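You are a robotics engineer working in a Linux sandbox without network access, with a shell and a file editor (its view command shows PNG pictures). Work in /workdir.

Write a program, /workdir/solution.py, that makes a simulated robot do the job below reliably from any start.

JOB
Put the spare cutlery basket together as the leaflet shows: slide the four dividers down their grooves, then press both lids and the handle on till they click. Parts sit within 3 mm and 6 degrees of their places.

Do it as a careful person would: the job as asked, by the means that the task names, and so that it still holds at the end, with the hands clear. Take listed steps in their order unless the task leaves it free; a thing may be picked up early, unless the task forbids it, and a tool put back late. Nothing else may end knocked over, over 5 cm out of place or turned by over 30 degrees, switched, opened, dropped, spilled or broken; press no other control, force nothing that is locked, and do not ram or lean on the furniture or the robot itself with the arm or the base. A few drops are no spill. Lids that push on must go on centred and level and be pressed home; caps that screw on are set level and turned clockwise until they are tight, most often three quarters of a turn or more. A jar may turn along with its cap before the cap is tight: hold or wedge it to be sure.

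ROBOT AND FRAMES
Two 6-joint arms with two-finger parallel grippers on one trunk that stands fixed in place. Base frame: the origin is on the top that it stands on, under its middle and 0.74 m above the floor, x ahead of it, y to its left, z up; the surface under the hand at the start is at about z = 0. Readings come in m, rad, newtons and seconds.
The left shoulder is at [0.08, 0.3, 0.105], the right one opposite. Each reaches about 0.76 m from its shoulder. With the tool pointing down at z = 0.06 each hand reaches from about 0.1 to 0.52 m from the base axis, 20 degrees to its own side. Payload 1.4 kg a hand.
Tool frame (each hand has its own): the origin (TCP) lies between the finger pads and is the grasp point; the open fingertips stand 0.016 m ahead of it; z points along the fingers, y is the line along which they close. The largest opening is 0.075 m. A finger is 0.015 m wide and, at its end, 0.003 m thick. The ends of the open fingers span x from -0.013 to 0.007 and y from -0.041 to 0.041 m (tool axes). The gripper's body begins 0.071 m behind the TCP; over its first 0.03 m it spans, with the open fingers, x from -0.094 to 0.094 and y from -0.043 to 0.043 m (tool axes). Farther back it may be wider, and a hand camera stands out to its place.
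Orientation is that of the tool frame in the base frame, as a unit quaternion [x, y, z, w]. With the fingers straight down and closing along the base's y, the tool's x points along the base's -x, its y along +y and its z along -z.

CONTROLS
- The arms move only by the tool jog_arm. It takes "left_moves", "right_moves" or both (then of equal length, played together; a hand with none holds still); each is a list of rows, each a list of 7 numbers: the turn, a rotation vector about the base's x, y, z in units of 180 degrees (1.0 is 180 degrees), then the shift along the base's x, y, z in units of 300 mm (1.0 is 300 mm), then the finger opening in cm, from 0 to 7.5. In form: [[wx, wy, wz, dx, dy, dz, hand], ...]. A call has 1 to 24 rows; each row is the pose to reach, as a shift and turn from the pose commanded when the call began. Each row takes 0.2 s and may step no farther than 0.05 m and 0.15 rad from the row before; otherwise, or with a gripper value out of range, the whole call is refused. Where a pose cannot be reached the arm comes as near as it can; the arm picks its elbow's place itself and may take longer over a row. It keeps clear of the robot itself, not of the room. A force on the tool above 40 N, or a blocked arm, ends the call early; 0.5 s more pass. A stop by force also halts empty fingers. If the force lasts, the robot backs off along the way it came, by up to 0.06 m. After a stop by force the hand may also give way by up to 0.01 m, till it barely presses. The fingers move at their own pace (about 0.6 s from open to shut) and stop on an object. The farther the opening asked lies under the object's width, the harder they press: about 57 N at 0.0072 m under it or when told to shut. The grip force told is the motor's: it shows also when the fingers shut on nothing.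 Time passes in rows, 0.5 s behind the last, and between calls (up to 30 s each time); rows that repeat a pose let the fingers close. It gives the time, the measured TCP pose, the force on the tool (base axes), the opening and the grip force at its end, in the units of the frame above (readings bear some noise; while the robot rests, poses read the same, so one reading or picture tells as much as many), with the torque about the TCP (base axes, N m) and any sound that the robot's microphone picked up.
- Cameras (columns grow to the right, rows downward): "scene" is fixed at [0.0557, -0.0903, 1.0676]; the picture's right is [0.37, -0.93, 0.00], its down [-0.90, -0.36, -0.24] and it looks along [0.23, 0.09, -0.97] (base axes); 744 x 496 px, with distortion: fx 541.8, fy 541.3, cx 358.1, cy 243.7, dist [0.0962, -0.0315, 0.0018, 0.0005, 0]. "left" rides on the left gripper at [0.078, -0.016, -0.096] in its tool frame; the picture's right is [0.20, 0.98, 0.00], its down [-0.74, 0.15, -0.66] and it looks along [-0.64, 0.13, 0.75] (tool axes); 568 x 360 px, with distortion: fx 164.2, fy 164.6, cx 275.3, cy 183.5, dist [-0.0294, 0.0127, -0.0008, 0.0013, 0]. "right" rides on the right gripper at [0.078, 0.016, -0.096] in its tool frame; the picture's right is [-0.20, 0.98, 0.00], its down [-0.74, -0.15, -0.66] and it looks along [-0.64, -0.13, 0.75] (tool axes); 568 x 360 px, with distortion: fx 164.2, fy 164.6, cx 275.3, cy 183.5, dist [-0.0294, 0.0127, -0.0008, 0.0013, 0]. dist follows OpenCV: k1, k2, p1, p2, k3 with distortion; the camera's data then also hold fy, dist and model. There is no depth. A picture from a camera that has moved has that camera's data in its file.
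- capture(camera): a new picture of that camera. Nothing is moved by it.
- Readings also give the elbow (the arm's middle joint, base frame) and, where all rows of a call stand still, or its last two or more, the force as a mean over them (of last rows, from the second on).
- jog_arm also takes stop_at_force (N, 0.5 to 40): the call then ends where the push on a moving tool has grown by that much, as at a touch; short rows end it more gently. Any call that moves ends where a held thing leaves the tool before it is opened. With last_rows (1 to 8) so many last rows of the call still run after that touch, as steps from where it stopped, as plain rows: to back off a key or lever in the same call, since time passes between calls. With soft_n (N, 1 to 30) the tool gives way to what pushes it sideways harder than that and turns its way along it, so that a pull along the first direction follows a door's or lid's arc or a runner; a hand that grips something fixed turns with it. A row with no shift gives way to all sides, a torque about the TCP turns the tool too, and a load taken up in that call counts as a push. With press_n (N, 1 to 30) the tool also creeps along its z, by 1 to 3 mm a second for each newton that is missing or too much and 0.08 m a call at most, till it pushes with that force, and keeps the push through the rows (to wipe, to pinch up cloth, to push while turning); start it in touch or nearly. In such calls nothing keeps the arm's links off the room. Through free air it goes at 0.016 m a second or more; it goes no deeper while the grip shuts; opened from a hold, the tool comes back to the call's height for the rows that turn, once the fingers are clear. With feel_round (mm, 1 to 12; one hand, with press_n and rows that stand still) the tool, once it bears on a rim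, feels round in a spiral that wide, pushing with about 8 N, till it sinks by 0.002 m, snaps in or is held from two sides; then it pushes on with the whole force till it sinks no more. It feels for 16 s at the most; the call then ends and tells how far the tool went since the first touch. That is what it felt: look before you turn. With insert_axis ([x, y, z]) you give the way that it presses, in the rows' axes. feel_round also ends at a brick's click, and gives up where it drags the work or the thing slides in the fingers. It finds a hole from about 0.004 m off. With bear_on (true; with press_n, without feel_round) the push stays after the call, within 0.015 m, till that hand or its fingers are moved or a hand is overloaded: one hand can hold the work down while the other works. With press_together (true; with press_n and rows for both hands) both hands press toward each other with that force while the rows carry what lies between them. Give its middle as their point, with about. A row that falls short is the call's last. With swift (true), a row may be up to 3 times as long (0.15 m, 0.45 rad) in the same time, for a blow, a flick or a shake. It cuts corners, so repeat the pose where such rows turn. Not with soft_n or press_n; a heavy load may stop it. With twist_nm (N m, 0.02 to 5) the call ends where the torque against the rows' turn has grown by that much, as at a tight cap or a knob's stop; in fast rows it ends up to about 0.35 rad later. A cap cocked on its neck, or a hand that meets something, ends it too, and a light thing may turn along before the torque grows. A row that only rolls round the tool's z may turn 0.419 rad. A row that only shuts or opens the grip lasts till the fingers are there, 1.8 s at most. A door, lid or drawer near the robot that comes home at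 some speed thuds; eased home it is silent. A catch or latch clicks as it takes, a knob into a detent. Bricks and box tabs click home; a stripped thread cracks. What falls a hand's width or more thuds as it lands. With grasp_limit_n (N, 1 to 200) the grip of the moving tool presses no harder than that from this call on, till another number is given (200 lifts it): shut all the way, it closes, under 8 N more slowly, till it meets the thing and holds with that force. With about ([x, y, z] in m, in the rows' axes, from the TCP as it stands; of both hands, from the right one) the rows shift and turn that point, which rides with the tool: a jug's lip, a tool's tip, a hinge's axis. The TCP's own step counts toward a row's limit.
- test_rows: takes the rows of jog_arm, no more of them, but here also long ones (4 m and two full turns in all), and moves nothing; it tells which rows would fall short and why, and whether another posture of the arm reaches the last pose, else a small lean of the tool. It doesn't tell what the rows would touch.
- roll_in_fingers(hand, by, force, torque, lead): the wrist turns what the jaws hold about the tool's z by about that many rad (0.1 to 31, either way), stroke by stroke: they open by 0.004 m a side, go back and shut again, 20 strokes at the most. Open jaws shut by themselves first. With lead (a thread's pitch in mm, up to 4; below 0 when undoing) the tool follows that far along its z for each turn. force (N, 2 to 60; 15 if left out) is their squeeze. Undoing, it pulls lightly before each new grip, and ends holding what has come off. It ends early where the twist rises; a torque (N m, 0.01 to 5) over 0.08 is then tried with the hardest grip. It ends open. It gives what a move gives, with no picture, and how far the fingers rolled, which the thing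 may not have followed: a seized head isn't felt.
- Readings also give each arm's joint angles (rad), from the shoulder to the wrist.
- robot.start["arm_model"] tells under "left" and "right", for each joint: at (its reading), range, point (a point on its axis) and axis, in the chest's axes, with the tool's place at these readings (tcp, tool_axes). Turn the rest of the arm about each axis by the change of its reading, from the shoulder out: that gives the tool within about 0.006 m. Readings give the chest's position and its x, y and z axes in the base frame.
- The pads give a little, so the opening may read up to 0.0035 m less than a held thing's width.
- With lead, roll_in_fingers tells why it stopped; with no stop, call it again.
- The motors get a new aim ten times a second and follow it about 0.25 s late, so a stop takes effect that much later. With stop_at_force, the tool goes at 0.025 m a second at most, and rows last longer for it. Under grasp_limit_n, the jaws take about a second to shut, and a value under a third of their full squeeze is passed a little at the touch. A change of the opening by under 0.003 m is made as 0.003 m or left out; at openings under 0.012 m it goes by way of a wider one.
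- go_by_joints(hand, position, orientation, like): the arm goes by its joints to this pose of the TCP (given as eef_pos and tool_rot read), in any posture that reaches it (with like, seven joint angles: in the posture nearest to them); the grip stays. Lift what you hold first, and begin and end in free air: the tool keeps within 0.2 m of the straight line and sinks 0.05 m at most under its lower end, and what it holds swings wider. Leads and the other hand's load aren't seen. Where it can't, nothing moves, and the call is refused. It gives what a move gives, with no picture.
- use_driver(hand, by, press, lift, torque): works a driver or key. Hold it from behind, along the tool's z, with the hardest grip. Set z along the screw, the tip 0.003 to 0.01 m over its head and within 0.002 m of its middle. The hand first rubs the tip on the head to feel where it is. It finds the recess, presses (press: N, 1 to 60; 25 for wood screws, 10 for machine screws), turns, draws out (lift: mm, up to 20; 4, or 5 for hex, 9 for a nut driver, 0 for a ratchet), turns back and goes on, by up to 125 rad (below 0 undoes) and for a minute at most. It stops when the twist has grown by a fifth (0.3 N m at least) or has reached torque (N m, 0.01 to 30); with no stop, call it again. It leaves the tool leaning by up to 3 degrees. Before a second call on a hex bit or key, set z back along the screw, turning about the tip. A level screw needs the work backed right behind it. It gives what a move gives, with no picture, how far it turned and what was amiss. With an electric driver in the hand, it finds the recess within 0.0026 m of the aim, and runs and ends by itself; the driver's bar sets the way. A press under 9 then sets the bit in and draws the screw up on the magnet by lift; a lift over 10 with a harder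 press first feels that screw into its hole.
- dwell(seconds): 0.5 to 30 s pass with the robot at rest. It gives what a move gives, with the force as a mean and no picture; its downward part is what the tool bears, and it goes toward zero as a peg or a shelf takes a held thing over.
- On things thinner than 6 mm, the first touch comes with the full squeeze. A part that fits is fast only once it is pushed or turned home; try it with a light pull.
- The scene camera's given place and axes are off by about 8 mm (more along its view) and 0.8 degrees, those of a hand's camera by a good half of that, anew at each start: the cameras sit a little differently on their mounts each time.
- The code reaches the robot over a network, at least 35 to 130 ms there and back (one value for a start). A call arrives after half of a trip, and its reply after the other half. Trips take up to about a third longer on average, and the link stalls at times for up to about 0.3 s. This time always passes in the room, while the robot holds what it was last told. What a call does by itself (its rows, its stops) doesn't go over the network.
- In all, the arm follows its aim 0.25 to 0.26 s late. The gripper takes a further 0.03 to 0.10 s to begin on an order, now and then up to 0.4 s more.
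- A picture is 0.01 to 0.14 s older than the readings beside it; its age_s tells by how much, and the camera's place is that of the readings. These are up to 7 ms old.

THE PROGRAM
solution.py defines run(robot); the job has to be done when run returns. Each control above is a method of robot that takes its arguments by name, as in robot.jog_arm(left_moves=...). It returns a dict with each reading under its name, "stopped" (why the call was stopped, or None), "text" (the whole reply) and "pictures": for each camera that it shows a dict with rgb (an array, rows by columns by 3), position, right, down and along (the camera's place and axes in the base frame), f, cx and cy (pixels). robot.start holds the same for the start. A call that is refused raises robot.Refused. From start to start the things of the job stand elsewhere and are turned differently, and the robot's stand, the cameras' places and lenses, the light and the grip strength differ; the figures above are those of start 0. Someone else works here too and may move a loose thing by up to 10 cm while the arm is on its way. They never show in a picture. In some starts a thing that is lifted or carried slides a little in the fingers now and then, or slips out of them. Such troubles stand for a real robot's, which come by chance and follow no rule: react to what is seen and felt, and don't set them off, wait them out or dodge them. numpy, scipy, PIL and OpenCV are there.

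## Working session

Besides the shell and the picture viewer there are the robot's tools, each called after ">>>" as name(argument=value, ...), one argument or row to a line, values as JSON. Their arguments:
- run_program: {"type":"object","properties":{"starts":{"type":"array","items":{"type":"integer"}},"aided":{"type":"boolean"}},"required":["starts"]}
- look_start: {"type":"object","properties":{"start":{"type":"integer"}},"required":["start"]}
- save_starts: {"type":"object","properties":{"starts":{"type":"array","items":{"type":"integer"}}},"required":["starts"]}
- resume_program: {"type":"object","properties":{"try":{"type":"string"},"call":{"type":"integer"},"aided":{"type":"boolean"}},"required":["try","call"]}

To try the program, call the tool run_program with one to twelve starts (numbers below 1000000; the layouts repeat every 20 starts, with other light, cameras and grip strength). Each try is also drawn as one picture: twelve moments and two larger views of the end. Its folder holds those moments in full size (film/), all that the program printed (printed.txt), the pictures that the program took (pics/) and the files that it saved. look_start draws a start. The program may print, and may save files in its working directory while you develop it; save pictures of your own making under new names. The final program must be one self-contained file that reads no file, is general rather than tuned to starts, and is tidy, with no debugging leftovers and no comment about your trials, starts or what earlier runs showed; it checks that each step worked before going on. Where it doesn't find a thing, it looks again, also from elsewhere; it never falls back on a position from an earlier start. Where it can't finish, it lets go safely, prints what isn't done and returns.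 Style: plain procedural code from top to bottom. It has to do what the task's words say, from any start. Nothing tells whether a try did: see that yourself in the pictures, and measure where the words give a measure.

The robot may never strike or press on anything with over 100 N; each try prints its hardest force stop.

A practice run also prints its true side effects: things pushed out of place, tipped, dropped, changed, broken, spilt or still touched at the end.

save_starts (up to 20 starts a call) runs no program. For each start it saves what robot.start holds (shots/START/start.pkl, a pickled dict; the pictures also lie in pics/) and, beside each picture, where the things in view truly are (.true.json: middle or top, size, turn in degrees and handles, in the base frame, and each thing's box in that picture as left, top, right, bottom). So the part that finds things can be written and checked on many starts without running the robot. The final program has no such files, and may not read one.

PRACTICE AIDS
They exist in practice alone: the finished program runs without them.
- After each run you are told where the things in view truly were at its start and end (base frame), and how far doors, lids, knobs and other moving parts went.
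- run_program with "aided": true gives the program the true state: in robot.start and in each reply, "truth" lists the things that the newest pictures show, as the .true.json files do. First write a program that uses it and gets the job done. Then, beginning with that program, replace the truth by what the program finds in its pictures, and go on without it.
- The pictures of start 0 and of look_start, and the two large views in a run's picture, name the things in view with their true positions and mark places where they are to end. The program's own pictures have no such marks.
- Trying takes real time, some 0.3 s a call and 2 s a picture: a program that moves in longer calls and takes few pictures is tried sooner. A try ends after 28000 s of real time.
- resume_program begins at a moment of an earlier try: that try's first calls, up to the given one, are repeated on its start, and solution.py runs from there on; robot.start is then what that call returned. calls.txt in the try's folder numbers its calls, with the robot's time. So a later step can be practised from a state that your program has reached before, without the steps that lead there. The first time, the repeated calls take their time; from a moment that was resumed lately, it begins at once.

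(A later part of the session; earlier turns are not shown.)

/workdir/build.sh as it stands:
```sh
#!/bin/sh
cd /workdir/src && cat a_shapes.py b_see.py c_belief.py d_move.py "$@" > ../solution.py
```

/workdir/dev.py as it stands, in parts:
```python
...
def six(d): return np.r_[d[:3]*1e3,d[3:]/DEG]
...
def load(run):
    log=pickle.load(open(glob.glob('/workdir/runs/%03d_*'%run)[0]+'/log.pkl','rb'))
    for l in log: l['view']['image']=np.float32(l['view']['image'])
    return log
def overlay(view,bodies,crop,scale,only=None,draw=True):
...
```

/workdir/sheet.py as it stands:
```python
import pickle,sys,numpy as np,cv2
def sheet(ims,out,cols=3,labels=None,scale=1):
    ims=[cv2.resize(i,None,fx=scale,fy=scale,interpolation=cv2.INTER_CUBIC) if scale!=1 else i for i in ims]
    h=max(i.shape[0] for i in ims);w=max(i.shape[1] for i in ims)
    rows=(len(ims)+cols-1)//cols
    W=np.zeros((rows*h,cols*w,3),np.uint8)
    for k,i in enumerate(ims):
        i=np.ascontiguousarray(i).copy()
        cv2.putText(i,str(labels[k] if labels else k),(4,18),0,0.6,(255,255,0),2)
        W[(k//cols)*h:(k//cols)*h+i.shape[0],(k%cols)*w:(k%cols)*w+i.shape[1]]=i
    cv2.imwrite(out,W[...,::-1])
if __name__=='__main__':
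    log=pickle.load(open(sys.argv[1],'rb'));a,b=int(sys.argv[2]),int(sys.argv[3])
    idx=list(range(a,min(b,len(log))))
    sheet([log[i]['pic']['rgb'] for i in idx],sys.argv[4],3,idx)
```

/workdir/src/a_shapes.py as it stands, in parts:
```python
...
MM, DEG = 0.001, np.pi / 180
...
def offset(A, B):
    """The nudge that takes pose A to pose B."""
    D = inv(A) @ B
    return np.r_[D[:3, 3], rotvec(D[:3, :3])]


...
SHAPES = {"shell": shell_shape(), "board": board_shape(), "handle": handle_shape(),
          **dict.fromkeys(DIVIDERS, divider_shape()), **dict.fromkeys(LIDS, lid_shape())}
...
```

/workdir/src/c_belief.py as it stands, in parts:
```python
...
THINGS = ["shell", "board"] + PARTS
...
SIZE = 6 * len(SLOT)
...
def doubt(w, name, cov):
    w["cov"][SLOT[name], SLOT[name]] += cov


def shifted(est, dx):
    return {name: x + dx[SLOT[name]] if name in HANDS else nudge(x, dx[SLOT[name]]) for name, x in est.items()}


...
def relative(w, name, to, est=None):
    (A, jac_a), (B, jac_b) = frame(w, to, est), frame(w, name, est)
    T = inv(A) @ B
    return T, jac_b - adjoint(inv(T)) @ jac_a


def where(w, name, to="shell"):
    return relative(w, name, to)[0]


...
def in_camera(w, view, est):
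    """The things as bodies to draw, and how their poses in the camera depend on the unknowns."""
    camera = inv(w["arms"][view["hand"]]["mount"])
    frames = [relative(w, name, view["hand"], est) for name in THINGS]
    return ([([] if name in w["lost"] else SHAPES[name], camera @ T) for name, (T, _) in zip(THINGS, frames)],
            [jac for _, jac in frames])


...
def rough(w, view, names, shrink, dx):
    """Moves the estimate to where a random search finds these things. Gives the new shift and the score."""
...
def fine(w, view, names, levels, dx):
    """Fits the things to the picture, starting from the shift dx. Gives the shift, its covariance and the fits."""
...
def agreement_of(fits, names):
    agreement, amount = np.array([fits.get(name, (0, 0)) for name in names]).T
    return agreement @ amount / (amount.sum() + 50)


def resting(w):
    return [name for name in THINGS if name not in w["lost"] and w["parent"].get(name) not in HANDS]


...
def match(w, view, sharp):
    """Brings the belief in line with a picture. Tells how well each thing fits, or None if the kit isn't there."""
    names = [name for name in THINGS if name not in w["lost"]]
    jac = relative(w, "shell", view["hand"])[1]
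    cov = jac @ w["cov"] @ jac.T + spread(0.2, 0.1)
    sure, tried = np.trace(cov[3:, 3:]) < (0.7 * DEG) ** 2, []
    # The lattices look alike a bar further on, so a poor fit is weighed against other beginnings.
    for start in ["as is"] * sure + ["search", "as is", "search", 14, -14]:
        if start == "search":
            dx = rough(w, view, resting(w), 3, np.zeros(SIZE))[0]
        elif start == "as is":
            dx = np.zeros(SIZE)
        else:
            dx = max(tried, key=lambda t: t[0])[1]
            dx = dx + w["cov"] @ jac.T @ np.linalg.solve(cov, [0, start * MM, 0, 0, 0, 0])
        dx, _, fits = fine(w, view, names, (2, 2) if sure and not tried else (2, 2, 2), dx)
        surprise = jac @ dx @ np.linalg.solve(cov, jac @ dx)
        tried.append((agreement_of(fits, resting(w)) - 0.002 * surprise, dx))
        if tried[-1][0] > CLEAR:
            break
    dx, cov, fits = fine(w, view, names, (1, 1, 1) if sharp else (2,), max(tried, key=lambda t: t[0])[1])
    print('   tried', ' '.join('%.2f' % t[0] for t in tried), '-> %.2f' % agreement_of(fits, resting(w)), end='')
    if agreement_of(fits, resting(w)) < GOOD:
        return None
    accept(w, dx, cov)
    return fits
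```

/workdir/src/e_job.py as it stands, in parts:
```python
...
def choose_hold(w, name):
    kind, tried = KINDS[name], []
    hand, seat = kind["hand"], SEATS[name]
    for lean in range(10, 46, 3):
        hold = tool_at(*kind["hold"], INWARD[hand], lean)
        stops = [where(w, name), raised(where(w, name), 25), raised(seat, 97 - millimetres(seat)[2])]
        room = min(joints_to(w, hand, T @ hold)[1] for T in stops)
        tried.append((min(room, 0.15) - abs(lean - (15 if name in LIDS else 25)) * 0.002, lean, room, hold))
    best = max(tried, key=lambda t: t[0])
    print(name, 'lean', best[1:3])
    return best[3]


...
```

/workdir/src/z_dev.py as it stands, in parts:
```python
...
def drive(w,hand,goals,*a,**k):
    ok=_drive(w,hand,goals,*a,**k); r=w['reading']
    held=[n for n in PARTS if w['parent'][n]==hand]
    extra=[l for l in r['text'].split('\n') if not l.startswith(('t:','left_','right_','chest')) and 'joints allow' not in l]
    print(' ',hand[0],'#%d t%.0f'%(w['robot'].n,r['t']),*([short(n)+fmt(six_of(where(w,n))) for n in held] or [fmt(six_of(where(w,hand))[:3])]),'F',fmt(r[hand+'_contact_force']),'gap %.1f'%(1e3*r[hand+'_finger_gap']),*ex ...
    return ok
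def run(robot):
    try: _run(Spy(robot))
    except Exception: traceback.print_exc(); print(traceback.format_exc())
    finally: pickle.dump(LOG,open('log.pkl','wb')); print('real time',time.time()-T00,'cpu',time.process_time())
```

```bash
cd /workdir; sed -i 's/\["as is"\] \* sure/["as is"] * int(sure)/' src/c_belief.py; python - <<'EOF'
s=open('src/z_dev.py').read()
s=s.replace("LOG=[];","""import builtins
OUT=open('log.txt','w')
def print(*a,**k):
    builtins.print(*a,**k,file=OUT,flush=True)
    if not str(a[0]).startswith(' '): builtins.print(' '.join(map(str,a))[:200])
LOG=[];""")
s=s.replace("except Exception: traceback.print_exc(); print(traceback.format_exc())","except Exception: print(' '+traceback.format_exc()); print('CRASH',traceback.format_exc()[-180:])")
s=s.replace("'left_','right_','chest'","'left_','right_','chest','head pan','stops so far'")
s=s.replace("'' if ok else 'STOP %s'%r['stopped']","'' if ok else 'STOP'")
s=s.replace("print('real time',time.time()-T00,'cpu',time.process_time())","print('real %.0f cpu %.0f'%(time.time()-T00,time.process_time()))")
open('src/z_dev.py','w').write(s)
s=open('src/e_job.py').read()
s=s.replace("print(name, 'lean'","print(' ', name, 'lean'")
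open('src/e_job.py','w').write(s)
EOF
./build.sh e_job.py z_dev.py; python -c "import solution"
```

```text
(no output)
```

>>> run_program(
  starts=[3,8],
  aided=true,
)

```text
start 3: the program ran to its end; ended at 500 s after 241 calls; force stops 0; side effects: none; picture: runs/011_start3/film.png
truly, at the start (base frame, m): basket divider middle [0.293, 0.235, 0.061], turned -90.0 degrees; basket divider middle [0.293, 0.29, 0.061], turned -90.0 degrees; basket divider middle [0.293, 0.345, 0.061], turned -90.0 degrees; basket divider middle [0.293, 0.4, 0.061], turned -90.0 degrees; grid lid middle [0.278, -0.245, 0.035], turned -90.0 degrees; grid lid middle [0.368, -0.245, 0.035], turned -90.0 degrees; bow handle middle [0.388, 0.275, 0.073], turned -90.0 degrees; basket shell middle [0.243, 0.035, 0.067], turned -90.0 degrees; basket kit board middle [0.313, 0.035, 0.022], turned -90.0 degrees; basket leaflet middle [0.6, 0.038, 0.133], turned -90.0 degrees
truly, at the end (base frame, m): basket divider middle [0.216, 0.0, 0.065], turned -90.0 degrees; basket divider middle [0.27, -0.001, 0.065], turned -90.0 degrees; basket divider middle [0.216, 0.072, 0.065], turned -90.0 degrees; basket divider middle [0.271, 0.072, 0.065], turned -90.0 degrees; grid lid middle [0.215, 0.039, 0.122], turned -90.0 degrees; grid lid middle [0.27, 0.036, 0.118], turned -90.0 degrees; bow handle middle [0.242, 0.036, 0.141], turned -90.0 degrees; basket shell middle [0.242, 0.036, 0.067], turned -90.0 degrees; basket kit board middle [0.313, 0.035, 0.022], turned -90.0 degrees; basket leaflet middle [0.6, 0.038, 0.133], turned -90.0 degrees
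kit True [241.8  40.6  22.   -0.    0.   -0. ]
divider 1 at [28.  35.7  4.  -0.2  0.1 -0.1]
divider 2 at [-26.7  35.1   3.   -0.4   0.1  -0.1]
SLIPPED? divider 3
(np.float64(0.7880721908287714), np.int64(2384)) [ 0.2  0.2 -0.4  1.2 -0.  -0.3]
SLIPPED? divider 3
(np.float64(0.8019711143007355), np.int64(2374)) [ 0.1 -0.4  0.2 -0.8 -0.2  0.6]
divider 3 at [ 26.7 -37.2   3.2   0.    0.8  -0.8]
divider 4 at [-26.8 -37.    3.1  -0.4   0.2  -0. ]
lid 1 at [-26.6   3.2  87.8   2.1   0.3  -0.4]
lid 2 at [26.9 -0.6 84.   0.5  1.2  0.2]
handle at [ 0.4  1.4 69.4  0.9 -1.   0.8]
real 528 cpu 245

start 8: the program ran to its end; ended at 286 s after 114 calls; force stops 0; side effects: none; picture: runs/011_start8/film.png
truly, at the start (base frame, m): basket divider middle [0.343, 0.085, 0.061], turned -90.0 degrees; basket divider middle [0.343, 0.14, 0.061], turned -90.0 degrees; basket divider middle [0.343, 0.195, 0.061], turned -90.0 degrees; basket divider middle [0.343, 0.25, 0.061], turned -90.0 degrees; grid lid middle [0.328, -0.395, 0.035], turned -90.0 degrees; grid lid middle [0.418, -0.395, 0.035], turned -90.0 degrees; bow handle middle [0.438, 0.125, 0.073], turned -90.0 degrees; basket kit board middle [0.363, -0.115, 0.022], turned -90.0 degrees; basket shell middle [0.293, -0.115, 0.067], turned -90.0 degrees; basket leaflet middle [0.638, -0.115, 0.133], turned -90.0 degrees
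truly, at the end (base frame, m): basket divider middle [0.343, 0.085, 0.061], turned -90.0 degrees; basket divider middle [0.312, -0.123, 0.114], turned 90.0 degrees; basket divider middle [0.267, -0.078, 0.065], turned -90.0 degrees; basket divider middle [0.32, -0.079, 0.065], turned -90.0 degrees; grid lid middle [0.328, -0.395, 0.035], turned -90.0 degrees; grid lid middle [0.418, -0.395, 0.035], turned -90.0 degrees; bow handle middle [0.438, 0.125, 0.073], turned -90.0 degrees; basket shell middle [0.293, -0.115, 0.067], turned -90.0 degrees; basket kit board middle [0.363, -0.115, 0.022], turned -90.0 degrees; basket leaflet middle [0.638, -0.115, 0.133], turned -90.0 degrees
kit True [ 262.8 -122.    22.     0.    -0.    -4.5]
SLIPPED? divider 1
(np.float64(0.8134303860164286), np.int64(2925)) [-0.1  0.2  0.4 -0.7 -0.3 -0. ]
SLIPPED? divider 1
(np.float64(0.8284346712204963), np.int64(2914)) [-0.1 -0.2 -0.3  0.3  0.3 -0.2]
SLIPPED? divider 1
(np.float64(0.831712584408377), np.int64(2912)) [-0.1  0.3  0.2  0.   0.   0. ]
SLIPPED? divider 1
(np.float64(0.8625174908642544), np.int64(2897)) [-0.1  0.1  0.   0.2  0.1 -0.2]
divider 1 at [27.1 34.3  2.2  0.3  0.1  0.1]
SLIPPED? divider 2
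(np.float64(0.8880533680528606), np.int64(2788)) [-0.2 -0.1 -0.7  1.4  0.8 -0.5]
divider 2 at [-26.6  35.2   3.2  -0.4  -0.4   0.2]
divider 3 at [ 27.5 -36.    4.   -0.   -0.   -0. ]
NO GRIP divider 4
real 324 cpu 167
```

```bash
cd /workdir; ls runs/011_start3; grep -n "lid 1 lean" runs/011_start3/log.txt; awk '/lid 1 lean/,/lid 1 at/' runs/011_start3/log.txt | tail -n 26 | cut -c1-190; echo; awk '/handle lean/,0' runs/011_start3/log.txt | tail -n 42 | cut -c1-200
```

```text
calls.txt
film
film.png
log.pkl
log.txt
pics
printed.txt
solution.py
142:  lid 1 lean (16, np.float64(0.2702117468459162))
  r #139 t328 l1[34.7 -278.5 28.0 -0.1 0.7 0.3] F [0.8 -0.1 -2.0] gap 4.9 
   tried 0.83 -> 0.84  look 56 r j [0.8 -1.4 -0.2] s:77 b:87 l1:90 l2:85 l1[35.9 -278.5 27.4 0.2 1.2 0.3] true[-1.2 -2.5 -0.4] yaw 0 tilt 1
  r #141 t334 l1[-28.4 -0.0 119.4 0.4 0.3 0.4] F [2.4 1.6 0.5] gap 4.9 
   tried 0.66 0.27 0.62 0.55 0.53 -> 0.74  look 57 r j [4.9 -11.9 -1.9] s:74 b:68 d3:84 d4:75 l1:74 h:95 l1[-16.0 -5.3 120.1 -0.4 -0.5 0.0] true[1.1 1.2 -2.1] yaw 0 tilt 1
  r #143 t338 l1[-25.5 0.0 99.6 -0.3 -0.0 0.1] F [0.8 1.9 1.9] gap 4.9 
   tried 0.73 -> 0.80  look 58 r j [0.1 -0.3 0.6] s:83 b:70 d1:84 d2:69 d3:78 d4:56 l1:85 h:94 l1[-25.0 1.0 98.5 -0.9 0.1 0.2] true[0.9 0.8 -0.5] yaw 0 tilt 1
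  r #145 t341 l1[-27.6 -0.6 92.5 -0.6 0.3 0.3] F [1.5 2.6 0.7] gap 4.9 
   tried 0.77 -> 0.79  look 59 r j [-0.2 0.1 0.3] s:82 b:71 d1:80 d2:74 d3:74 d4:61 l1:85 h:95 l1[-27.5 0.2 91.8 -0.7 0.2 0.2] true[0.4 0.7 -0.8] yaw 0 tilt 1
  r #147 t344 l1[-27.9 -0.4 93.0 -0.1 0.1 -0.2] F [-0.3 -1.7 -1.3] gap 4.9 
   tried 0.78 -> 0.80  look 60 r j [0.1 0.2 0.2] s:83 b:69 d1:82 d2:64 d3:75 d4:69 l1:86 h:95 l1[-27.9 0.4 92.9 -0.2 0.0 -0.2] true[0.9 0.6 -0.9] yaw 0 tilt 0
  r #149 t347 l1[-27.3 0.5 91.3 0.0 -0.1 -0.2] F [1.4 2.2 0.7] gap 4.9 
  r #150 t348 l1[-27.6 0.9 89.4 0.8 -0.3 -0.3] F [1.0 1.6 1.6] gap 4.9 
  r #151 t349 l1[-27.3 2.4 88.6 1.2 -0.4 0.1] F [-0.8 -0.1 1.1] gap 4.9 
   tried 0.77 -> 0.79  look 61 r j [-0.1 0.6 -0.6] s:82 b:65 d1:84 d2:68 d3:74 d4:62 l1:87 h:94 l1[-27.8 3.1 88.9 0.9 -0.2 0.1] true[0.8 1.1 -0.9] yaw 0 tilt 1
  r #153 t353 l1[-28.4 2.5 88.0 0.8 -0.2 0.1] F [0.0 -0.7 6.9] gap 4.9 
  r #154 t354 l1[-29.2 2.3 86.5 0.8 -0.0 0.3] F [-0.3 -1.8 10.9] gap 4.9 
  r #155 t355 l1[-29.4 1.9 85.9 0.4 0.1 0.2] F [-0.6 -2.0 14.2] gap 4.9 
  r #156 t357 l1[-29.1 1.3 85.0 0.3 0.1 0.2] F [-0.7 0.1 19.7] gap 4.9 
  r #157 t358 l1[-30.5 0.1 79.7 -0.7 0.7 0.3] F [-1.0 -2.4 21.9] gap 4.9 
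  r #158 t359 l1[-30.8 -0.4 79.2 -0.9 0.7 0.5] F [-0.8 -1.9 27.2] gap 4.9 
  r #159 t362 l1[-28.6 2.6 87.4 0.8 -0.0 0.1] F [0.3 -1.0 3.4] gap 4.9 
   tried 0.77 -> 0.79  look 62 r j [0.3 -0.4 -0.5] s:82 b:68 d1:79 d2:72 d3:74 d4:64 l1:87 h:93 l1[-28.0 3.3 87.5 1.5 0.0 0.0] true[1.0 1.0 -0.5] yaw 0 tilt 2
  r #161 t366 [-30.9 1.0 117.2] F [-0.4 -1.0 2.1] gap 29.9 
  r #162 t367 [-31.9 0.5 147.2] F [-1.3 -2.0 -1.4] gap 29.9 
   tried 0.76 -> 0.82  look 63 r j [-0.4 -0.3 0.7] s:83 b:71 d1:80 d2:75 d3:72 d4:71 l1:86 h:96
lid 1 at [-26.6   3.2  87.8   2.1   0.3  -0.4]

   tried 0.77 -> 0.72  look 78 l j [0.1 0.4 -0.3] s:63 b:78 l1:78 l2:79 h:95 h[146.3 241.7 -0.3 0.9 -0.4 0.3] true[-0.9 -1.9 0.3] yaw 0 tilt 0
  l #203 t445 h[145.4 241.1 23.6 0.9 -0.4 0.2] F [-0.3 -1.0 -3.2] gap 17.9 
   tried 0.79 -> 0.79  look 79 l j [0.6 -0.1 -0.2] s:68 b:86 l1:73 l2:76 h:98 h[145.4 242.4 24.3 1.1 -0.9 0.5] true[-0.6 -2.4 -0.3] yaw 0 tilt 0
  l #205 t450 h[2.1 -0.6 111.2 0.9 -0.0 -0.2] F [1.2 -1.3 1.2] gap 17.9 
   tried 0.50 0.75 -> 0.79  look 80 l j [0.1 3.0 4.3] s:36 b:64 d2:47 l1:90 l2:92 h:87 h[5.5 -1.6 107.0 0.9 -0.7 -0.2] true[-0.9 1.4 2.0] yaw 0 tilt 1
  r #207 t454 [-38.7 -129.0 135.4] F [1.2 -0.1 1.0] gap 74.6 
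   tried 0.72 -> 0.75  look 81 r j [3.2 0.3 2.5] s:73 b:71 l1:83 l2:91 h:78 h[4.9 0.4 108.1 0.8 -0.4 -0.2] true[-0.5 -0.7 0.9] yaw 0 tilt 1
  l #209 t457 h[1.7 1.0 101.5 0.8 -0.0 -0.2] F [1.3 -1.6 0.4] gap 17.9 
   tried 0.76 -> 0.73  look 82 l j [-1.4 -0.4 1.6] s:48 b:71 d2:5 d4:43 l1:88 l2:86 h:84 h[1.0 -0.3 101.4 0.7 -0.0 -0.3] true[0.0 0.9 1.7] yaw 0 tilt 1
   tried 0.73 -> 0.75  look 83 r j [0.0 0.0 -0.0] s:74 b:70 l1:83 l2:89 h:79 h[0.5 0.2 102.0 0.7 0.1 -0.4] true[0.4 0.4 1.0] yaw 0 tilt 1
  l #212 t461 h[-0.8 0.7 93.0 -0.1 0.2 -0.1] F [0.8 -0.9 0.0] gap 17.9 
   tried 0.76 -> 0.76  look 84 l j [-1.0 -0.7 0.3] s:55 b:73 d2:47 d4:38 l1:87 l2:86 h:81 h[-1.5 0.7 93.1 0.1 -0.0 -0.0] true[0.5 0.3 0.9] yaw 0 tilt 1
   tried 0.73 -> 0.75  look 85 r j [-0.0 0.0 0.0] s:74 b:70 l1:81 l2:91 h:75 h[-2.3 0.9 93.8 0.0 0.3 -0.1] true[1.0 0.1 0.2] yaw 0 tilt 1
  l #215 t465 h[-1.6 0.7 93.1 0.2 0.4 0.1] F [0.0 1.1 -1.8] gap 17.9 
   tried 0.77 -> 0.76  look 86 l j [0.1 0.2 -0.2] s:54 b:69 d2:45 d4:48 l1:88 l2:88 h:82 h[-1.2 1.4 93.6 0.1 0.1 0.3] true[0.1 0.7 0.4] yaw 0 tilt 1
   tried 0.73 -> 0.76  look 87 r j [-0.0 0.0 0.0] s:74 b:69 l1:82 l2:90 h:79 h[-1.5 1.6 93.9 0.2 0.2 0.3] true[0.3 0.5 0.1] yaw 0 tilt 1
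  l #218 t468 h[0.1 -0.2 94.2 -0.0 -0.1 0.1] F [1.4 0.1 0.9] gap 17.9 
   tried 0.78 -> 0.76  look 88 l j [0.6 0.5 -0.1] s:51 b:67 d2:49 d4:42 l1:89 l2:89 h:83 h[-0.3 0.6 94.6 0.0 0.0 0.3] true[1.2 0.4 -0.6] yaw 0 tilt 0
   tried 0.73 -> 0.75  look 89 r j [0.0 0.0 -0.0] s:73 b:70 l1:83 l2:90 h:81 h[-0.1 0.8 94.4 0.1 -0.1 0.3] true[1.2 0.3 -0.4] yaw 0 tilt 0
  l #221 t472 h[0.5 -0.2 94.0 -0.1 0.1 0.3] F [0.9 -1.1 1.4] gap 17.9 
   tried 0.76 -> 0.76  look 90 l j [-0.7 -0.5 0.2] s:57 b:70 d2:44 d4:32 l1:87 l2:87 h:84 h[-0.8 -0.4 94.4 -0.4 0.2 0.2] true[0.6 0.1 -0.4] yaw 0 tilt 1
   tried 0.74 -> 0.76  look 91 r j [0.0 0.0 -0.0] s:74 b:70 l1:84 l2:90 h:82 h[-0.3 -0.2 94.1 -0.3 -0.0 0.3] true[0.3 -0.0 -0.1] yaw 0 tilt 1
  l #224 t476 h[-1.2 -0.7 89.1 -0.0 0.1 -0.1] F [1.6 -1.4 1.4] gap 17.9 
  l #225 t478 h[0.2 -0.6 84.9 -0.1 0.1 -0.0] F [1.0 -1.3 0.8] gap 17.9 
  l #226 t479 h[-0.9 -1.3 82.0 -0.3 -0.2 -0.3] F [-1.5 3.1 -3.9] gap 17.9 
  l #227 t480 h[-0.2 -0.3 75.0 -0.2 -0.0 0.0] F [1.6 -1.7 1.6] gap 17.9 
   tried 0.73 -> 0.73  look 92 l j [0.3 0.3 -0.0] s:53 b:62 d2:41 d4:39 l1:86 l2:87 h:83 h[-0.2 0.2 75.2 -0.4 -0.2 0.0] true[0.4 -0.5 -0.2] yaw 0 tilt 1
   tried 0.73 -> 0.76  look 93 r j [0.0 0.0 0.0] s:74 b:70 l1:84 l2:89 h:87 h[-0.4 0.4 75.5 -0.2 0.1 0.1] true[0.4 -0.6 -0.5] yaw 0 tilt 1
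  l #230 t484 h[-0.3 0.3 68.3 0.5 -0.2 -0.2] F [3.5 -3.4 11.5] gap 17.9 
  l #231 t486 h[-0.1 1.3 67.0 0.5 -0.3 -0.0] F [-0.8 1.1 10.6] gap 17.9 
  l #232 t487 h[-1.1 2.3 66.6 0.9 -0.1 -0.2] F [-2.1 0.8 14.2] gap 17.9 
  l #233 t488 h[-2.4 4.3 64.4 1.2 0.0 -0.2] F [0.1 -0.7 20.6] gap 17.9 
  l #234 t490 h[-3.3 4.5 60.1 1.8 0.6 -0.3] F [0.1 0.1 22.2] gap 17.9 heard: snap 
  l #235 t491 h[-4.0 4.9 59.1 2.0 0.6 -0.4] F [-0.9 1.4 25.0] gap 17.9 
  l #236 t493 h[0.6 0.2 67.5 0.2 -0.1 0.1] F [0.8 -2.6 5.0] gap 17.9 
   tried 0.73 -> 0.73  look 94 l j [-0.5 -0.6 -0.3] s:54 b:64 d2:49 d4:47 l1:84 l2:86 h:87 h[0.0 0.4 67.9 0.3 -0.3 0.2] true[0.2 -0.1 0.1] yaw 0 tilt 0
   tried 0.71 -> 0.76  look 95 r j [-0.0 0.2 0.1] s:74 b:70 l1:84 l2:89 h:83 h[0.1 0.5 68.5 0.4 -0.4 0.2] true[0.2 -0.2 -0.5] yaw 0 tilt 0
  l #239 t498 [-0.6 19.3 162.7] F [-0.6 -1.3 2.9] gap 44.9 
  l #240 t500 [-0.6 21.0 189.6] F [-2.0 1.0 -2.1] gap 44.9 
   tried 0.73 -> 0.77  look 96 r j [0.0 0.0 -0.0] s:75 b:69 l1:85 l2:89 h:84
handle at [ 0.4  1.4 69.4  0.9 -1.   0.8]
real 528 cpu 245
```

```bash
cd /workdir; awk '/divider 3 lean/,0' runs/011_start8/log.txt | cut -c1-200
```

```text
  divider 3 lean (37, np.float64(0.2729080118042291))
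  l #73 t197 [49.6 253.2 125.7] F [1.5 -0.7 1.4] gap 65.7 
   tried 0.78 -> 0.79  look 30 l j [-3.4 1.3 -6.7] s:53 b:85 d3:84 d4:75 l2:87 h:90
  l #75 t201 [49.8 253.9 98.4] F [1.1 -0.1 0.3] gap 65.7 
   tried 0.76 -> 0.78  look 31 l j [1.7 0.2 -2.2] s:52 b:82 d3:78 d4:88 h:86
  l #77 t203 [50.1 255.0 75.4] F [0.5 -0.6 0.3] gap 65.7 
   tried 0.81 -> 0.74  look 32 l j [-0.1 -0.0 1.2] s:70 b:77 d3:79 d4:46 h:71
  l #79 t206 [50.6 253.5 74.3] F [1.7 -0.9 0.2] gap 65.7 
  l #80 t208 [50.2 253.6 74.2] F [-1.3 -0.2 0.3] gap 48.7 
   tried 0.79 -> 0.67  look 33 l j [-0.4 0.4 0.0] s:61 b:73 d3:82 d4:36 h:66 d3[51.0 253.1 0.6 -3.0 0.2 -0.9] true[-1.2 -0.2 -0.6] yaw 0 tilt 2
  l #82 t211 d3[49.6 255.5 28.8 -3.0 0.7 -0.9] F [0.3 0.3 -1.3] gap 48.7 
   tried 0.73 -> 0.73  look 34 l j [-0.9 -1.0 -0.4] s:38 b:81 d3:84 d4:38 h:83 d3[49.3 255.3 29.2 -3.4 0.2 -0.2] true[-0.4 -0.6 -1.1] yaw 0 tilt 2
  l #84 t217 d3[18.4 25.8 101.5 7.7 1.7 1.3] F [1.2 11.0 0.5] gap 48.7 
   tried 0.60 0.41 0.61 0.41 0.31 -> 0.62  look 35 l j [4.2 0.4 6.8] s:63 b:52 d1:62 d2:64 d3:86 d3[19.3 29.2 93.1 9.7 1.5 2.2] true[-0.4 -1.6 -2.5] yaw 2 tilt 10
  l #86 t222 d3[20.9 24.6 92.4 8.7 1.3 0.6] F [2.6 6.4 3.0] gap 48.7 
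   tried 0.63 0.63 0.63 0.63 0.26 0.29 -> 0.77  look 36 l j [-0.6 -0.8 2.8] s:80 b:62 d1:73 d2:76 d3:89 l2:92 d3[21.0 24.3 90.2 8.7 0.9 0.6] true[0.4 -0.4 -0.8] yaw 0 tilt 10
  l #88 t227 d3[20.2 20.8 89.6 8.2 1.0 0.3] F [-3.4 16.8 0.7] gap 48.7 left hand out of reach, approached as far as the arm can: row 2 (row 2: the arm would meet the other arm; short by 0.004 m and 0.
   tried 0.62 0.61 0.62 0.62 0.35 0.24 -> 0.80  look 37 l j [0.3 0.6 -0.6] s:81 b:67 d1:79 d2:80 d3:89 l2:88 d3[20.8 23.6 90.0 9.3 0.9 0.4] true[0.5 -0.3 -0.5] yaw 0 tilt 10
  l #90 t233 d3[20.7 22.2 90.5 9.2 1.0 0.4] F [0.7 12.9 3.4] gap 48.7 left hand out of reach, approached as far as the arm can: row 1 (row 1: the arm would meet the other arm; short by 0.01 m and 0.03
   tried 0.63 0.62 0.63 0.62 0.29 0.29 -> 0.80  look 38 l j [0.1 -0.0 0.1] s:81 b:71 d1:79 d2:83 d3:89 l2:88 d3[20.6 23.5 90.2 9.4 1.0 0.3] true[0.7 -0.1 -0.7] yaw 0 tilt 10
  l #92 t238 d3[20.4 22.0 90.5 9.1 1.0 0.2] F [0.2 11.5 2.3] gap 48.7 left hand out of reach, approached as far as the arm can: row 1 (row 1: the arm would meet the other arm; short by 0.009 m and 0.0
   tried 0.65 0.65 0.65 0.65 0.31 0.28 -> 0.80  look 39 l j [0.1 -0.1 0.0] s:80 b:72 d1:77 d2:82 d3:88 l2:86 d3[20.5 23.3 90.2 9.4 1.1 0.3] true[0.8 0.1 -0.7] yaw -1 tilt 10
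  l #94 t244 d3[20.1 22.0 90.5 9.2 1.1 0.2] F [0.9 12.7 2.9] gap 48.7 left hand out of reach, approached as far as the arm can: row 1 (row 1: the arm would meet the other arm; short by 0.01 m and 0.03
   tried 0.65 0.65 0.65 0.65 0.31 0.30 -> 0.80  look 40 l j [0.0 -0.0 -0.0] s:81 b:72 d1:79 d2:82 d3:88 l2:86 d3[20.3 23.0 90.1 9.5 1.1 0.1] true[0.9 0.5 -0.6] yaw -1 tilt 10
  l #96 t249 d3[19.9 21.6 90.4 9.3 1.2 0.0] F [2.1 11.8 3.0] gap 48.7 left hand out of reach, approached as far as the arm can: row 1 (row 1: the arm would meet the other arm; short by 0.009 m and 0.0
   tried 0.64 0.64 0.64 0.64 0.31 0.32 -> 0.80  look 41 l j [-0.0 0.0 0.0] s:80 b:72 d1:79 d2:80 d3:88 l2:86 d3[20.2 22.7 90.1 9.5 1.1 0.1] true[0.0 0.7 -0.5] yaw -1 tilt 10
  l #98 t255 d3[19.8 21.4 90.2 9.4 1.2 0.1] F [1.5 11.7 1.9] gap 48.7 left hand out of reach, approached as far as the arm can: row 1 (row 1: the arm would meet the other arm; short by 0.01 m and 0.03
  l #99 t255 d3[19.8 21.4 90.2 9.4 1.2 0.1] F [1.0 11.3 1.7] gap 48.7 left hand out of reach, approached as far as the arm can: row 1 (row 1: the arm would meet the other arm; short by 0.009 m and 0.0
  l #100 t256 d3[19.8 21.3 90.2 9.4 1.2 0.1] F [1.6 11.1 3.1] gap 48.7 left hand out of reach, approached as far as the arm can: row 1 (row 1: the arm would meet the other arm; short by 0.009 m and 0.
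  l #101 t257 d3[19.7 21.3 90.2 9.4 1.2 0.1] F [1.4 11.6 2.8] gap 48.7 left hand out of reach, approached as far as the arm can: row 1 (row 1: the arm would meet the other arm; short by 0.01 m and 0.0
  l #102 t258 d3[19.7 21.3 90.2 9.4 1.2 0.1] F [0.8 11.3 2.1] gap 48.7 left hand out of reach, approached as far as the arm can: row 1 (row 1: the arm would meet the other arm; short by 0.01 m and 0.0
   tried 0.65 0.65 0.65 0.65 0.30 0.31 -> 0.66  look 42 l j [-0.0 -0.4 -1.1] s:70 b:52 d1:56 d2:57 d3:89 d3[20.2 22.3 90.5 9.4 1.0 0.4] true[0.2 1.1 -0.9] yaw -1 tilt 10
  l #104 t263 [23.6 3.8 159.6] F [1.8 9.8 1.3] gap 59.5 
  l #105 t264 [26.9 1.9 162.3] F [2.2 13.4 -2.6] gap 59.5 
   tried 0.59 0.60 0.60 0.60 0.34 0.28 -> 0.68  look 43 l j [1.0 -0.3 2.0] s:68 b:72 d1:67 d2:81 d3:35 l1:86 l2:90
divider 3 at [ 27.5 -36.    4.   -0.   -0.   -0. ]
  divider 4 lean (31, np.float64(0.1889294039648779))
  l #107 t273 [46.3 150.4 126.9] F [1.7 -1.4 1.0] gap 65.4 
   tried 0.72 -> 0.72  look 44 l j [-7.4 0.7 -4.2] s:59 b:80 d1:28 d4:90 l2:81 h:89
  l #109 t276 [46.1 149.7 102.1] F [-0.6 -0.5 0.7] gap 65.4 
   tried 0.75 -> 0.75  look 45 l j [0.5 0.7 -0.7] s:54 b:82 d1:44 d4:90 l2:88 h:85
  l #111 t279 [53.5 157.0 84.7] F [-0.2 0.2 0.5] gap 65.4 
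   tried 0.78 -> 0.74  look 46 l j [-0.3 -0.1 0.5] s:74 b:70 d1:55 d4:81 l2:86 h:65
  l #113 t282 [53.2 157.9 82.7] F [1.6 0.0 0.1] gap 65.4 
  l #114 t286 [53.9 157.7 83.2] F [0.4 0.1 -0.4] gap 0.0 
NO GRIP divider 4
real 324 cpu 167
```

View /workdir/runs/011_start8/film.png

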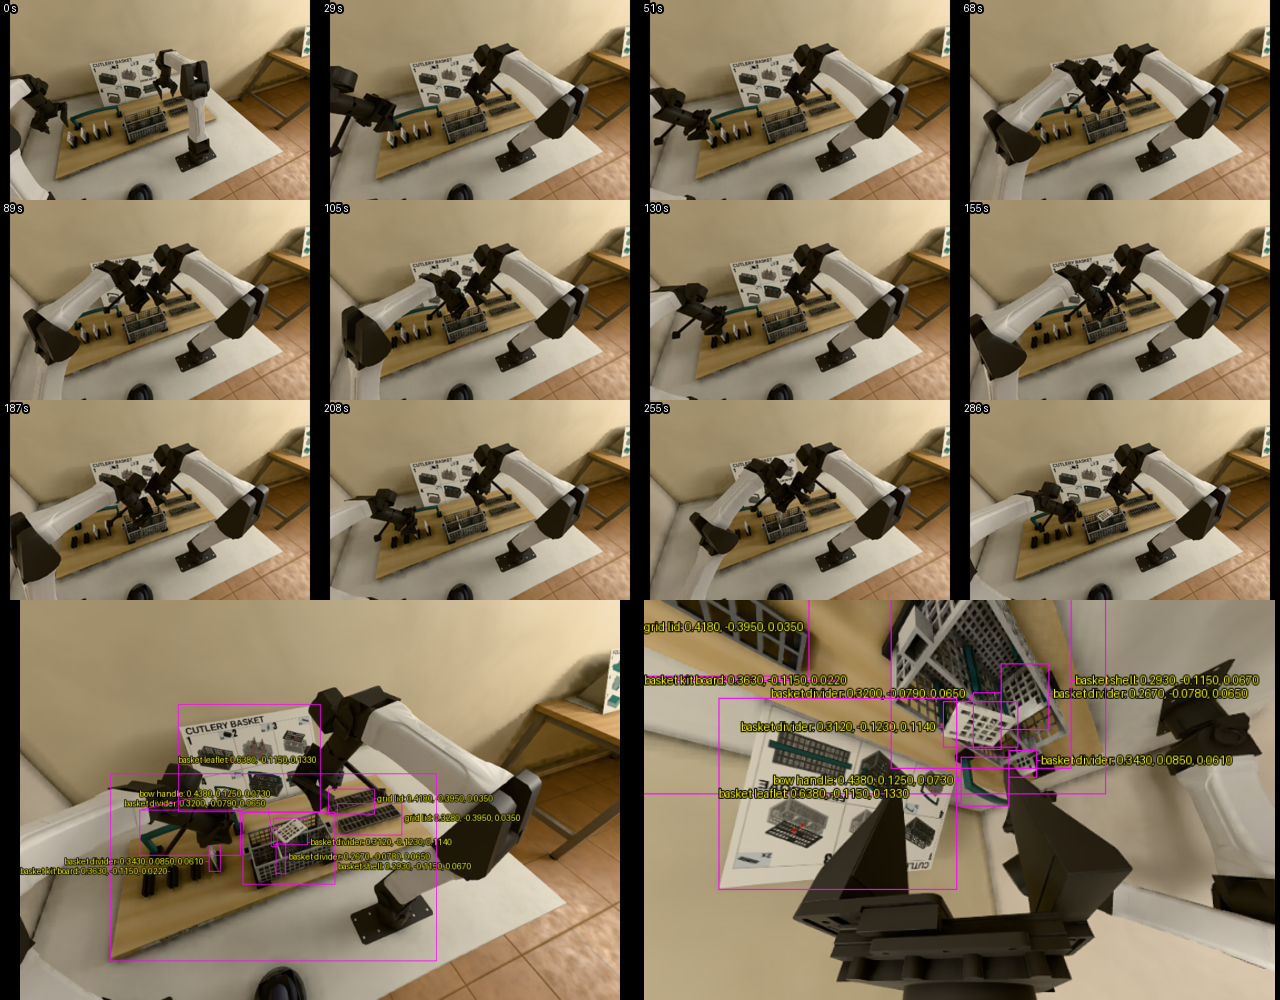

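```bash
cd /workdir; grep -h "None" runs/011_start8/log.txt runs/011_start3/log.txt | cut -c1-170; cat > ov.py <<'EOF'
exec(open('dev.py').read())
# usage: ov.py rundir ids out [scale cols] : logged looks with the belief drawn over them
log=pickle.load(open(glob.glob('runs/'+sys.argv[1])[0]+'/log.pkl','rb')); ims=[]
ids=eval('np.r_['+sys.argv[2]+']'); sc=int(sys.argv[4]) if len(sys.argv)>4 else 1
for i in ids:
    l=log[i]; l['view']['image']=np.float32(l['view']['image']); w=l.get('after',l['w']); b,_=in_camera(w,l['view'],w['est'])
    crop=(84,0,484,280)
    ims+=[overlay(l['view'],b,crop,sc,None,False),overlay(l['view'],b,crop,sc)]
cols=int(sys.argv[5]) if len(sys.argv)>5 else 4
ims+=[ims[0]*0]*(-len(ims)%cols)
cv2.imwrite(sys.argv[3],np.vstack([np.hstack(ims[k:k+cols]) for k in range(0,len(ims),cols)])[...,::-1])
EOF
grep -m1 None runs/011_start8/log.txt | grep -o "look [0-9]*"
```

```text
   tried 0.54 0.55 0.54 0.46 0.44 -> 0.44  look 8 l j [0.0 0.0 0.0] None d1[26.4 34.9 95.7 0.4 0.3 -0.5] true[-6.6 -0.6 -4.7] yaw 0 tilt 2
   tried 0.56 0.52 0.56 0.53 0.38 0.33 -> 0.42  look 9 l j [0.0 0.0 0.0] None d1[25.8 36.9 96.2 -0.2 0.2 -0.0] true[-3.9 -2.0 -4.2] yaw 0 tilt 2
   tried 0.56 0.53 0.56 0.52 0.40 0.34 -> 0.50  look 10 l j [0.0 0.0 0.0] None d1[27.4 36.6 95.7 -0.1 -0.2 0.0] true[-3.3 -1.7 -5.7] yaw 0 tilt 2
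   tried 0.58 0.59 0.57 0.59 0.30 0.32 -> 0.51  look 11 l j [0.0 0.0 0.0] None d1[30.2 37.6 93.9 0.3 -0.5 0.2] true[-2.9 -2.4 -3.9] yaw 0 tilt 2
   tried 0.52 0.49 0.53 0.36 0.34 -> 0.54  look 21 l j [0.0 0.0 0.0] None d2[-29.0 47.4 108.9 2.1 0.5 -0.4] true[-3.4 -3.9 -9.9] yaw -1 tilt 5
   tried 0.53 0.53 0.53 0.53 0.31 0.29 -> 0.43  look 33 l j [0.0 0.0 0.0] None d3[26.4 -35.9 100.0 0.0 -0.0 -0.1] true[-0.4 -3.1 -8.0] yaw 1 tilt 3
   tried 0.50 0.52 0.51 0.52 0.29 0.26 -> 0.45  look 34 l j [0.0 0.0 0.0] None d3[28.7 -36.0 93.5 0.3 -0.3 0.1] true[-2.5 -2.8 -5.5] yaw 1 tilt 2
look 8
```

```bash
cd /workdir; python ov.py 011_start8 "7,8,11" v/a.png 1 2; sed -n '/look 6 /,/look 13 /p' runs/011_start8/log.txt | cut -c1-200
```

```text
   tried 0.83 -> 0.84  look 6 l j [0.4 0.6 0.6] s:66 b:84 d1:85 h:93 d1[50.9 364.7 29.1 -0.9 -0.3 1.4] true[0.4 -0.3 -0.0] yaw 0 tilt 0
  l #16 t56 d1[27.0 36.3 109.5 0.7 -0.4 -0.0] F [-2.2 3.3 -1.6] gap 48.7 
   tried 0.46 0.55 0.49 0.48 0.53 -> 0.55  look 7 l j [-1.5 -1.6 2.5] s:55 b:55 d1:83 d1[25.0 35.3 107.4 1.2 0.5 -1.7] true[-4.3 0.6 -4.4] yaw -1 tilt 3
  l #18 t61 d1[26.1 34.1 96.3 0.3 0.3 -0.5] F [3.3 -3.9 2.3] gap 48.7 
   tried 0.54 0.55 0.54 0.46 0.44 -> 0.44  look 8 l j [0.0 0.0 0.0] None d1[26.4 34.9 95.7 0.4 0.3 -0.5] true[-6.6 -0.6 -4.7] yaw 0 tilt 2
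SLIPPED? divider 1
(np.float64(0.8134303860164286), np.int64(2925)) [-0.1  0.2  0.4 -0.7 -0.3 -0. ]
  l #20 t68 d1[25.4 35.9 96.9 -0.3 0.3 0.1] F [-1.9 2.4 -3.7] gap 48.7 
   tried 0.56 0.52 0.56 0.53 0.38 0.33 -> 0.42  look 9 l j [0.0 0.0 0.0] None d1[25.8 36.9 96.2 -0.2 0.2 -0.0] true[-3.9 -2.0 -4.2] yaw 0 tilt 2
SLIPPED? divider 1
(np.float64(0.8284346712204963), np.int64(2914)) [-0.1 -0.2 -0.3  0.3  0.3 -0.2]
  l #22 t75 d1[27.1 35.6 96.1 -0.2 -0.2 0.1] F [2.2 -2.8 2.9] gap 48.7 
   tried 0.56 0.53 0.56 0.52 0.40 0.34 -> 0.50  look 10 l j [0.0 0.0 0.0] None d1[27.4 36.6 95.7 -0.1 -0.2 0.0] true[-3.3 -1.7 -5.7] yaw 0 tilt 2
SLIPPED? divider 1
(np.float64(0.831712584408377), np.int64(2912)) [-0.1  0.3  0.2  0.   0.   0. ]
  l #24 t82 d1[29.7 36.4 94.5 0.2 -0.5 0.2] F [-2.2 3.3 -2.1] gap 48.7 
   tried 0.58 0.59 0.57 0.59 0.30 0.32 -> 0.51  look 11 l j [0.0 0.0 0.0] None d1[30.2 37.6 93.9 0.3 -0.5 0.2] true[-2.9 -2.4 -3.9] yaw 0 tilt 2
SLIPPED? divider 1
(np.float64(0.8625174908642544), np.int64(2897)) [-0.1  0.1  0.   0.2  0.1 -0.2]
  l #26 t89 d1[28.7 38.2 90.3 0.6 -0.0 0.2] F [-1.5 1.6 -2.7] gap 48.7 
   tried 0.64 0.63 0.64 0.63 0.28 0.33 -> 0.79  look 12 l j [-0.9 -1.0 1.7] s:80 b:61 d1:90 d1[28.3 37.7 88.5 1.0 -0.4 0.3] true[-0.1 -0.1 -1.5] yaw 0 tilt 2
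  l #28 t94 d1[27.3 35.6 93.7 -0.0 0.0 0.1] F [-0.9 -0.6 0.2] gap 48.7 
   tried 0.64 0.61 0.64 0.58 0.36 0.26 -> 0.79  look 13 l j [0.2 -0.4 0.3] s:80 b:65 d1:89 l2:92 d1[27.6 36.4 92.9 0.2 -0.1 -0.0] true[-0.6 -0.2 -0.9] yaw 0 tilt 1
```

View /workdir/v/a.png

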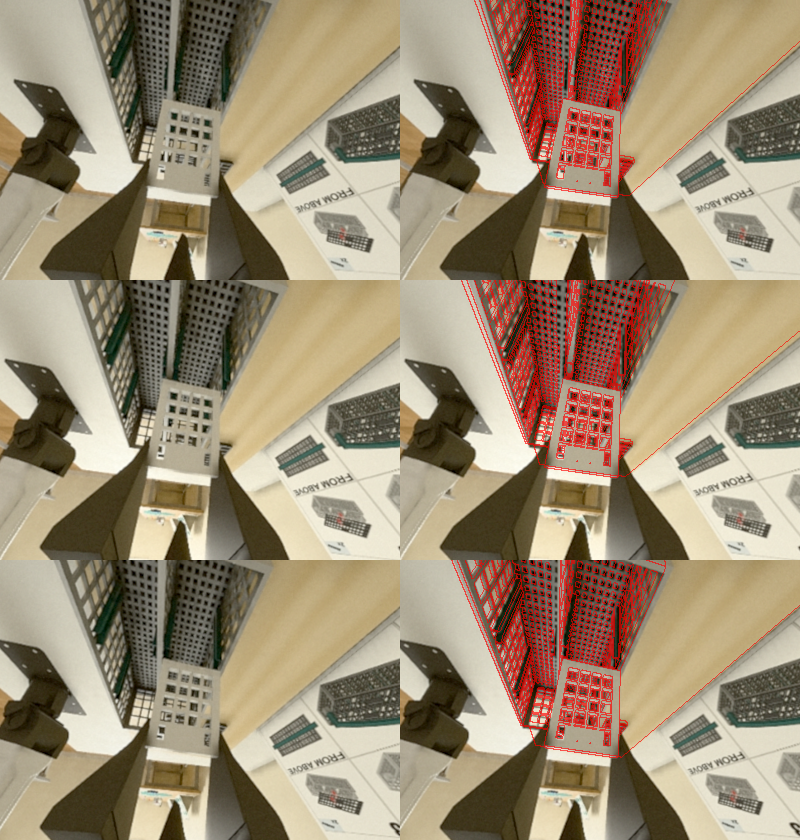

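```bash
cd /workdir; cat > mkset.py <<'EOF'
exec(open('dev.py').read())
S=[]
for run,ids in (('011_start3',(2,7,8,9,17,18,27,28,35,36,38,46,47,50,53,57,58,63,68,69,76,80,81,94)),('011_start8',(2,6,12,13,17,19,22,23,27,30,32,38))):
    log=pickle.load(open('runs/'+run+'/log.pkl','rb'))
    for i in ids:
        l=log[i]
        if l.get('fits') and agreement_of(l['fits'],resting(l['after']))>.66:
            S.append(dict(tag=run[-1]+':%d'%i,w=l['after'],view=l['view']))
print(len(S),[s['tag'] for s in S]); pickle.dump(S,open('set1.pkl','wb'))
EOF
python mkset.py; cat > basin.py <<'EOF'
exec(open('dev.py').read())
S=pickle.load(open('set1.pkl','rb'))
FULL=SHAPES['shell']; SOLID=[dict(b,holes=None) if k==1 else b for k,b in enumerate(FULL)]
def plan(w,view,steps):
    names=THINGS; dx=np.zeros(SIZE)
    for st in steps:
        SHAPES['shell']=SOLID if st[0].isupper() else FULL
        if st[0] in 'hH': dx=rough(w,view,resting(w),int(st[1]),dx)[0]
        else: dx,cov,fits=fine(w,view,names,[int(c) for c in st[1:]],dx)
    return dx,fits
for strat in sys.argv[1:]:
    rng=np.random.default_rng(1); bad=[]; t=time.process_time(); n=0
    for s in S:
        view=dict(s['view'],image=np.float32(s['view']['image'])); h=view['hand']
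        for k in range(2):
            w=copy.deepcopy(s['w']); ref=where(w,h); doubt(w,h,np.eye(6)*(.8*DEG)**2)
            w['est'][h]=w['est'][h]+rng.normal(size=6)*.8*DEG; e0=six(offset(ref,where(w,h)))
            dx,fits=plan(w,view,strat.split(',')); e=six(offset(ref,relative(w,h,'shell',shifted(w['est'],dx))[0])); n+=1
            if np.linalg.norm(e[:3])>2: bad.append('%s(%.0f>%.0f,%.2f)'%(s['tag'],np.linalg.norm(e0[:3]),np.linalg.norm(e[:3]),agreement_of(fits,resting(w))))
    print(strat,'%d/%d bad'%(len(bad),n),'%.1fs'%((time.process_time()-t)/n),' '.join(bad[:12]),flush=True)
EOF
python basin.py h3,f222,f11 H4,F444,f22,f11 > o2.txt & python basin.py f4444,f22,f11 F6644,F22,f11  > o3.txt; wait; cat o2.txt o3.txt
```

```text
34 ['3:2', '3:8', '3:9', '3:17', '3:18', '3:27', '3:28', '3:35', '3:36', '3:38', '3:47', '3:50', '3:53', '3:57', '3:58', '3:63', '3:68', '3:69', '3:76', '3:80', '3:81', '3:94', '8:2', '8:6', '8:12', '8:13', '8:17', '8:19', '8:22', '8:23', '8:27', '8:30', '8:32', '8:38']
h3,f222,f11 13/68 bad 1.8s 3:35(2>8,0.39) 3:36(6>5,0.46) 3:36(9>4,0.44) 3:38(10>8,0.45) 3:38(4>5,0.47) 3:68(13>3,0.71) 3:68(15>2,0.69) 3:80(5>16,0.73) 3:94(7>8,0.46) 8:2(5>2,0.77) 8:2(8>2,0.78) 8:12(10>4,0.48)
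H4,F444,f22,f11 15/68 bad 1.8s 3:8(4>2,0.51) 3:9(15>3,0.49) 3:9(12>3,0.49) 3:35(4>4,0.51) 3:35(2>4,0.49) 3:36(6>5,0.46) 3:36(9>5,0.45) 3:38(10>5,0.44) 3:38(4>6,0.47) 3:47(16>3,0.61) 3:94(3>2,0.71) 8:22(8>5,0.51)
f4444,f22,f11 34/68 bad 1.3s 3:8(4>3,0.49) 3:9(15>4,0.51) 3:9(12>4,0.45) 3:18(7>6,0.49) 3:27(8>6,0.56) 3:27(6>6,0.56) 3:35(4>5,0.47) 3:36(6>6,0.45) 3:36(9>7,0.44) 3:38(10>4,0.45) 3:38(4>5,0.47) 3:47(16>8,0.31)
F6644,F22,f11 23/68 bad 1.2s 3:2(6>2,0.73) 3:9(15>3,0.55) 3:9(12>3,0.48) 3:27(8>6,0.57) 3:27(6>6,0.57) 3:36(6>4,0.51) 3:36(9>3,0.51) 3:38(10>6,0.43) 3:38(4>5,0.48) 3:47(16>6,0.34) 3:53(2>3,0.49) 3:53(10>5,0.44)
```

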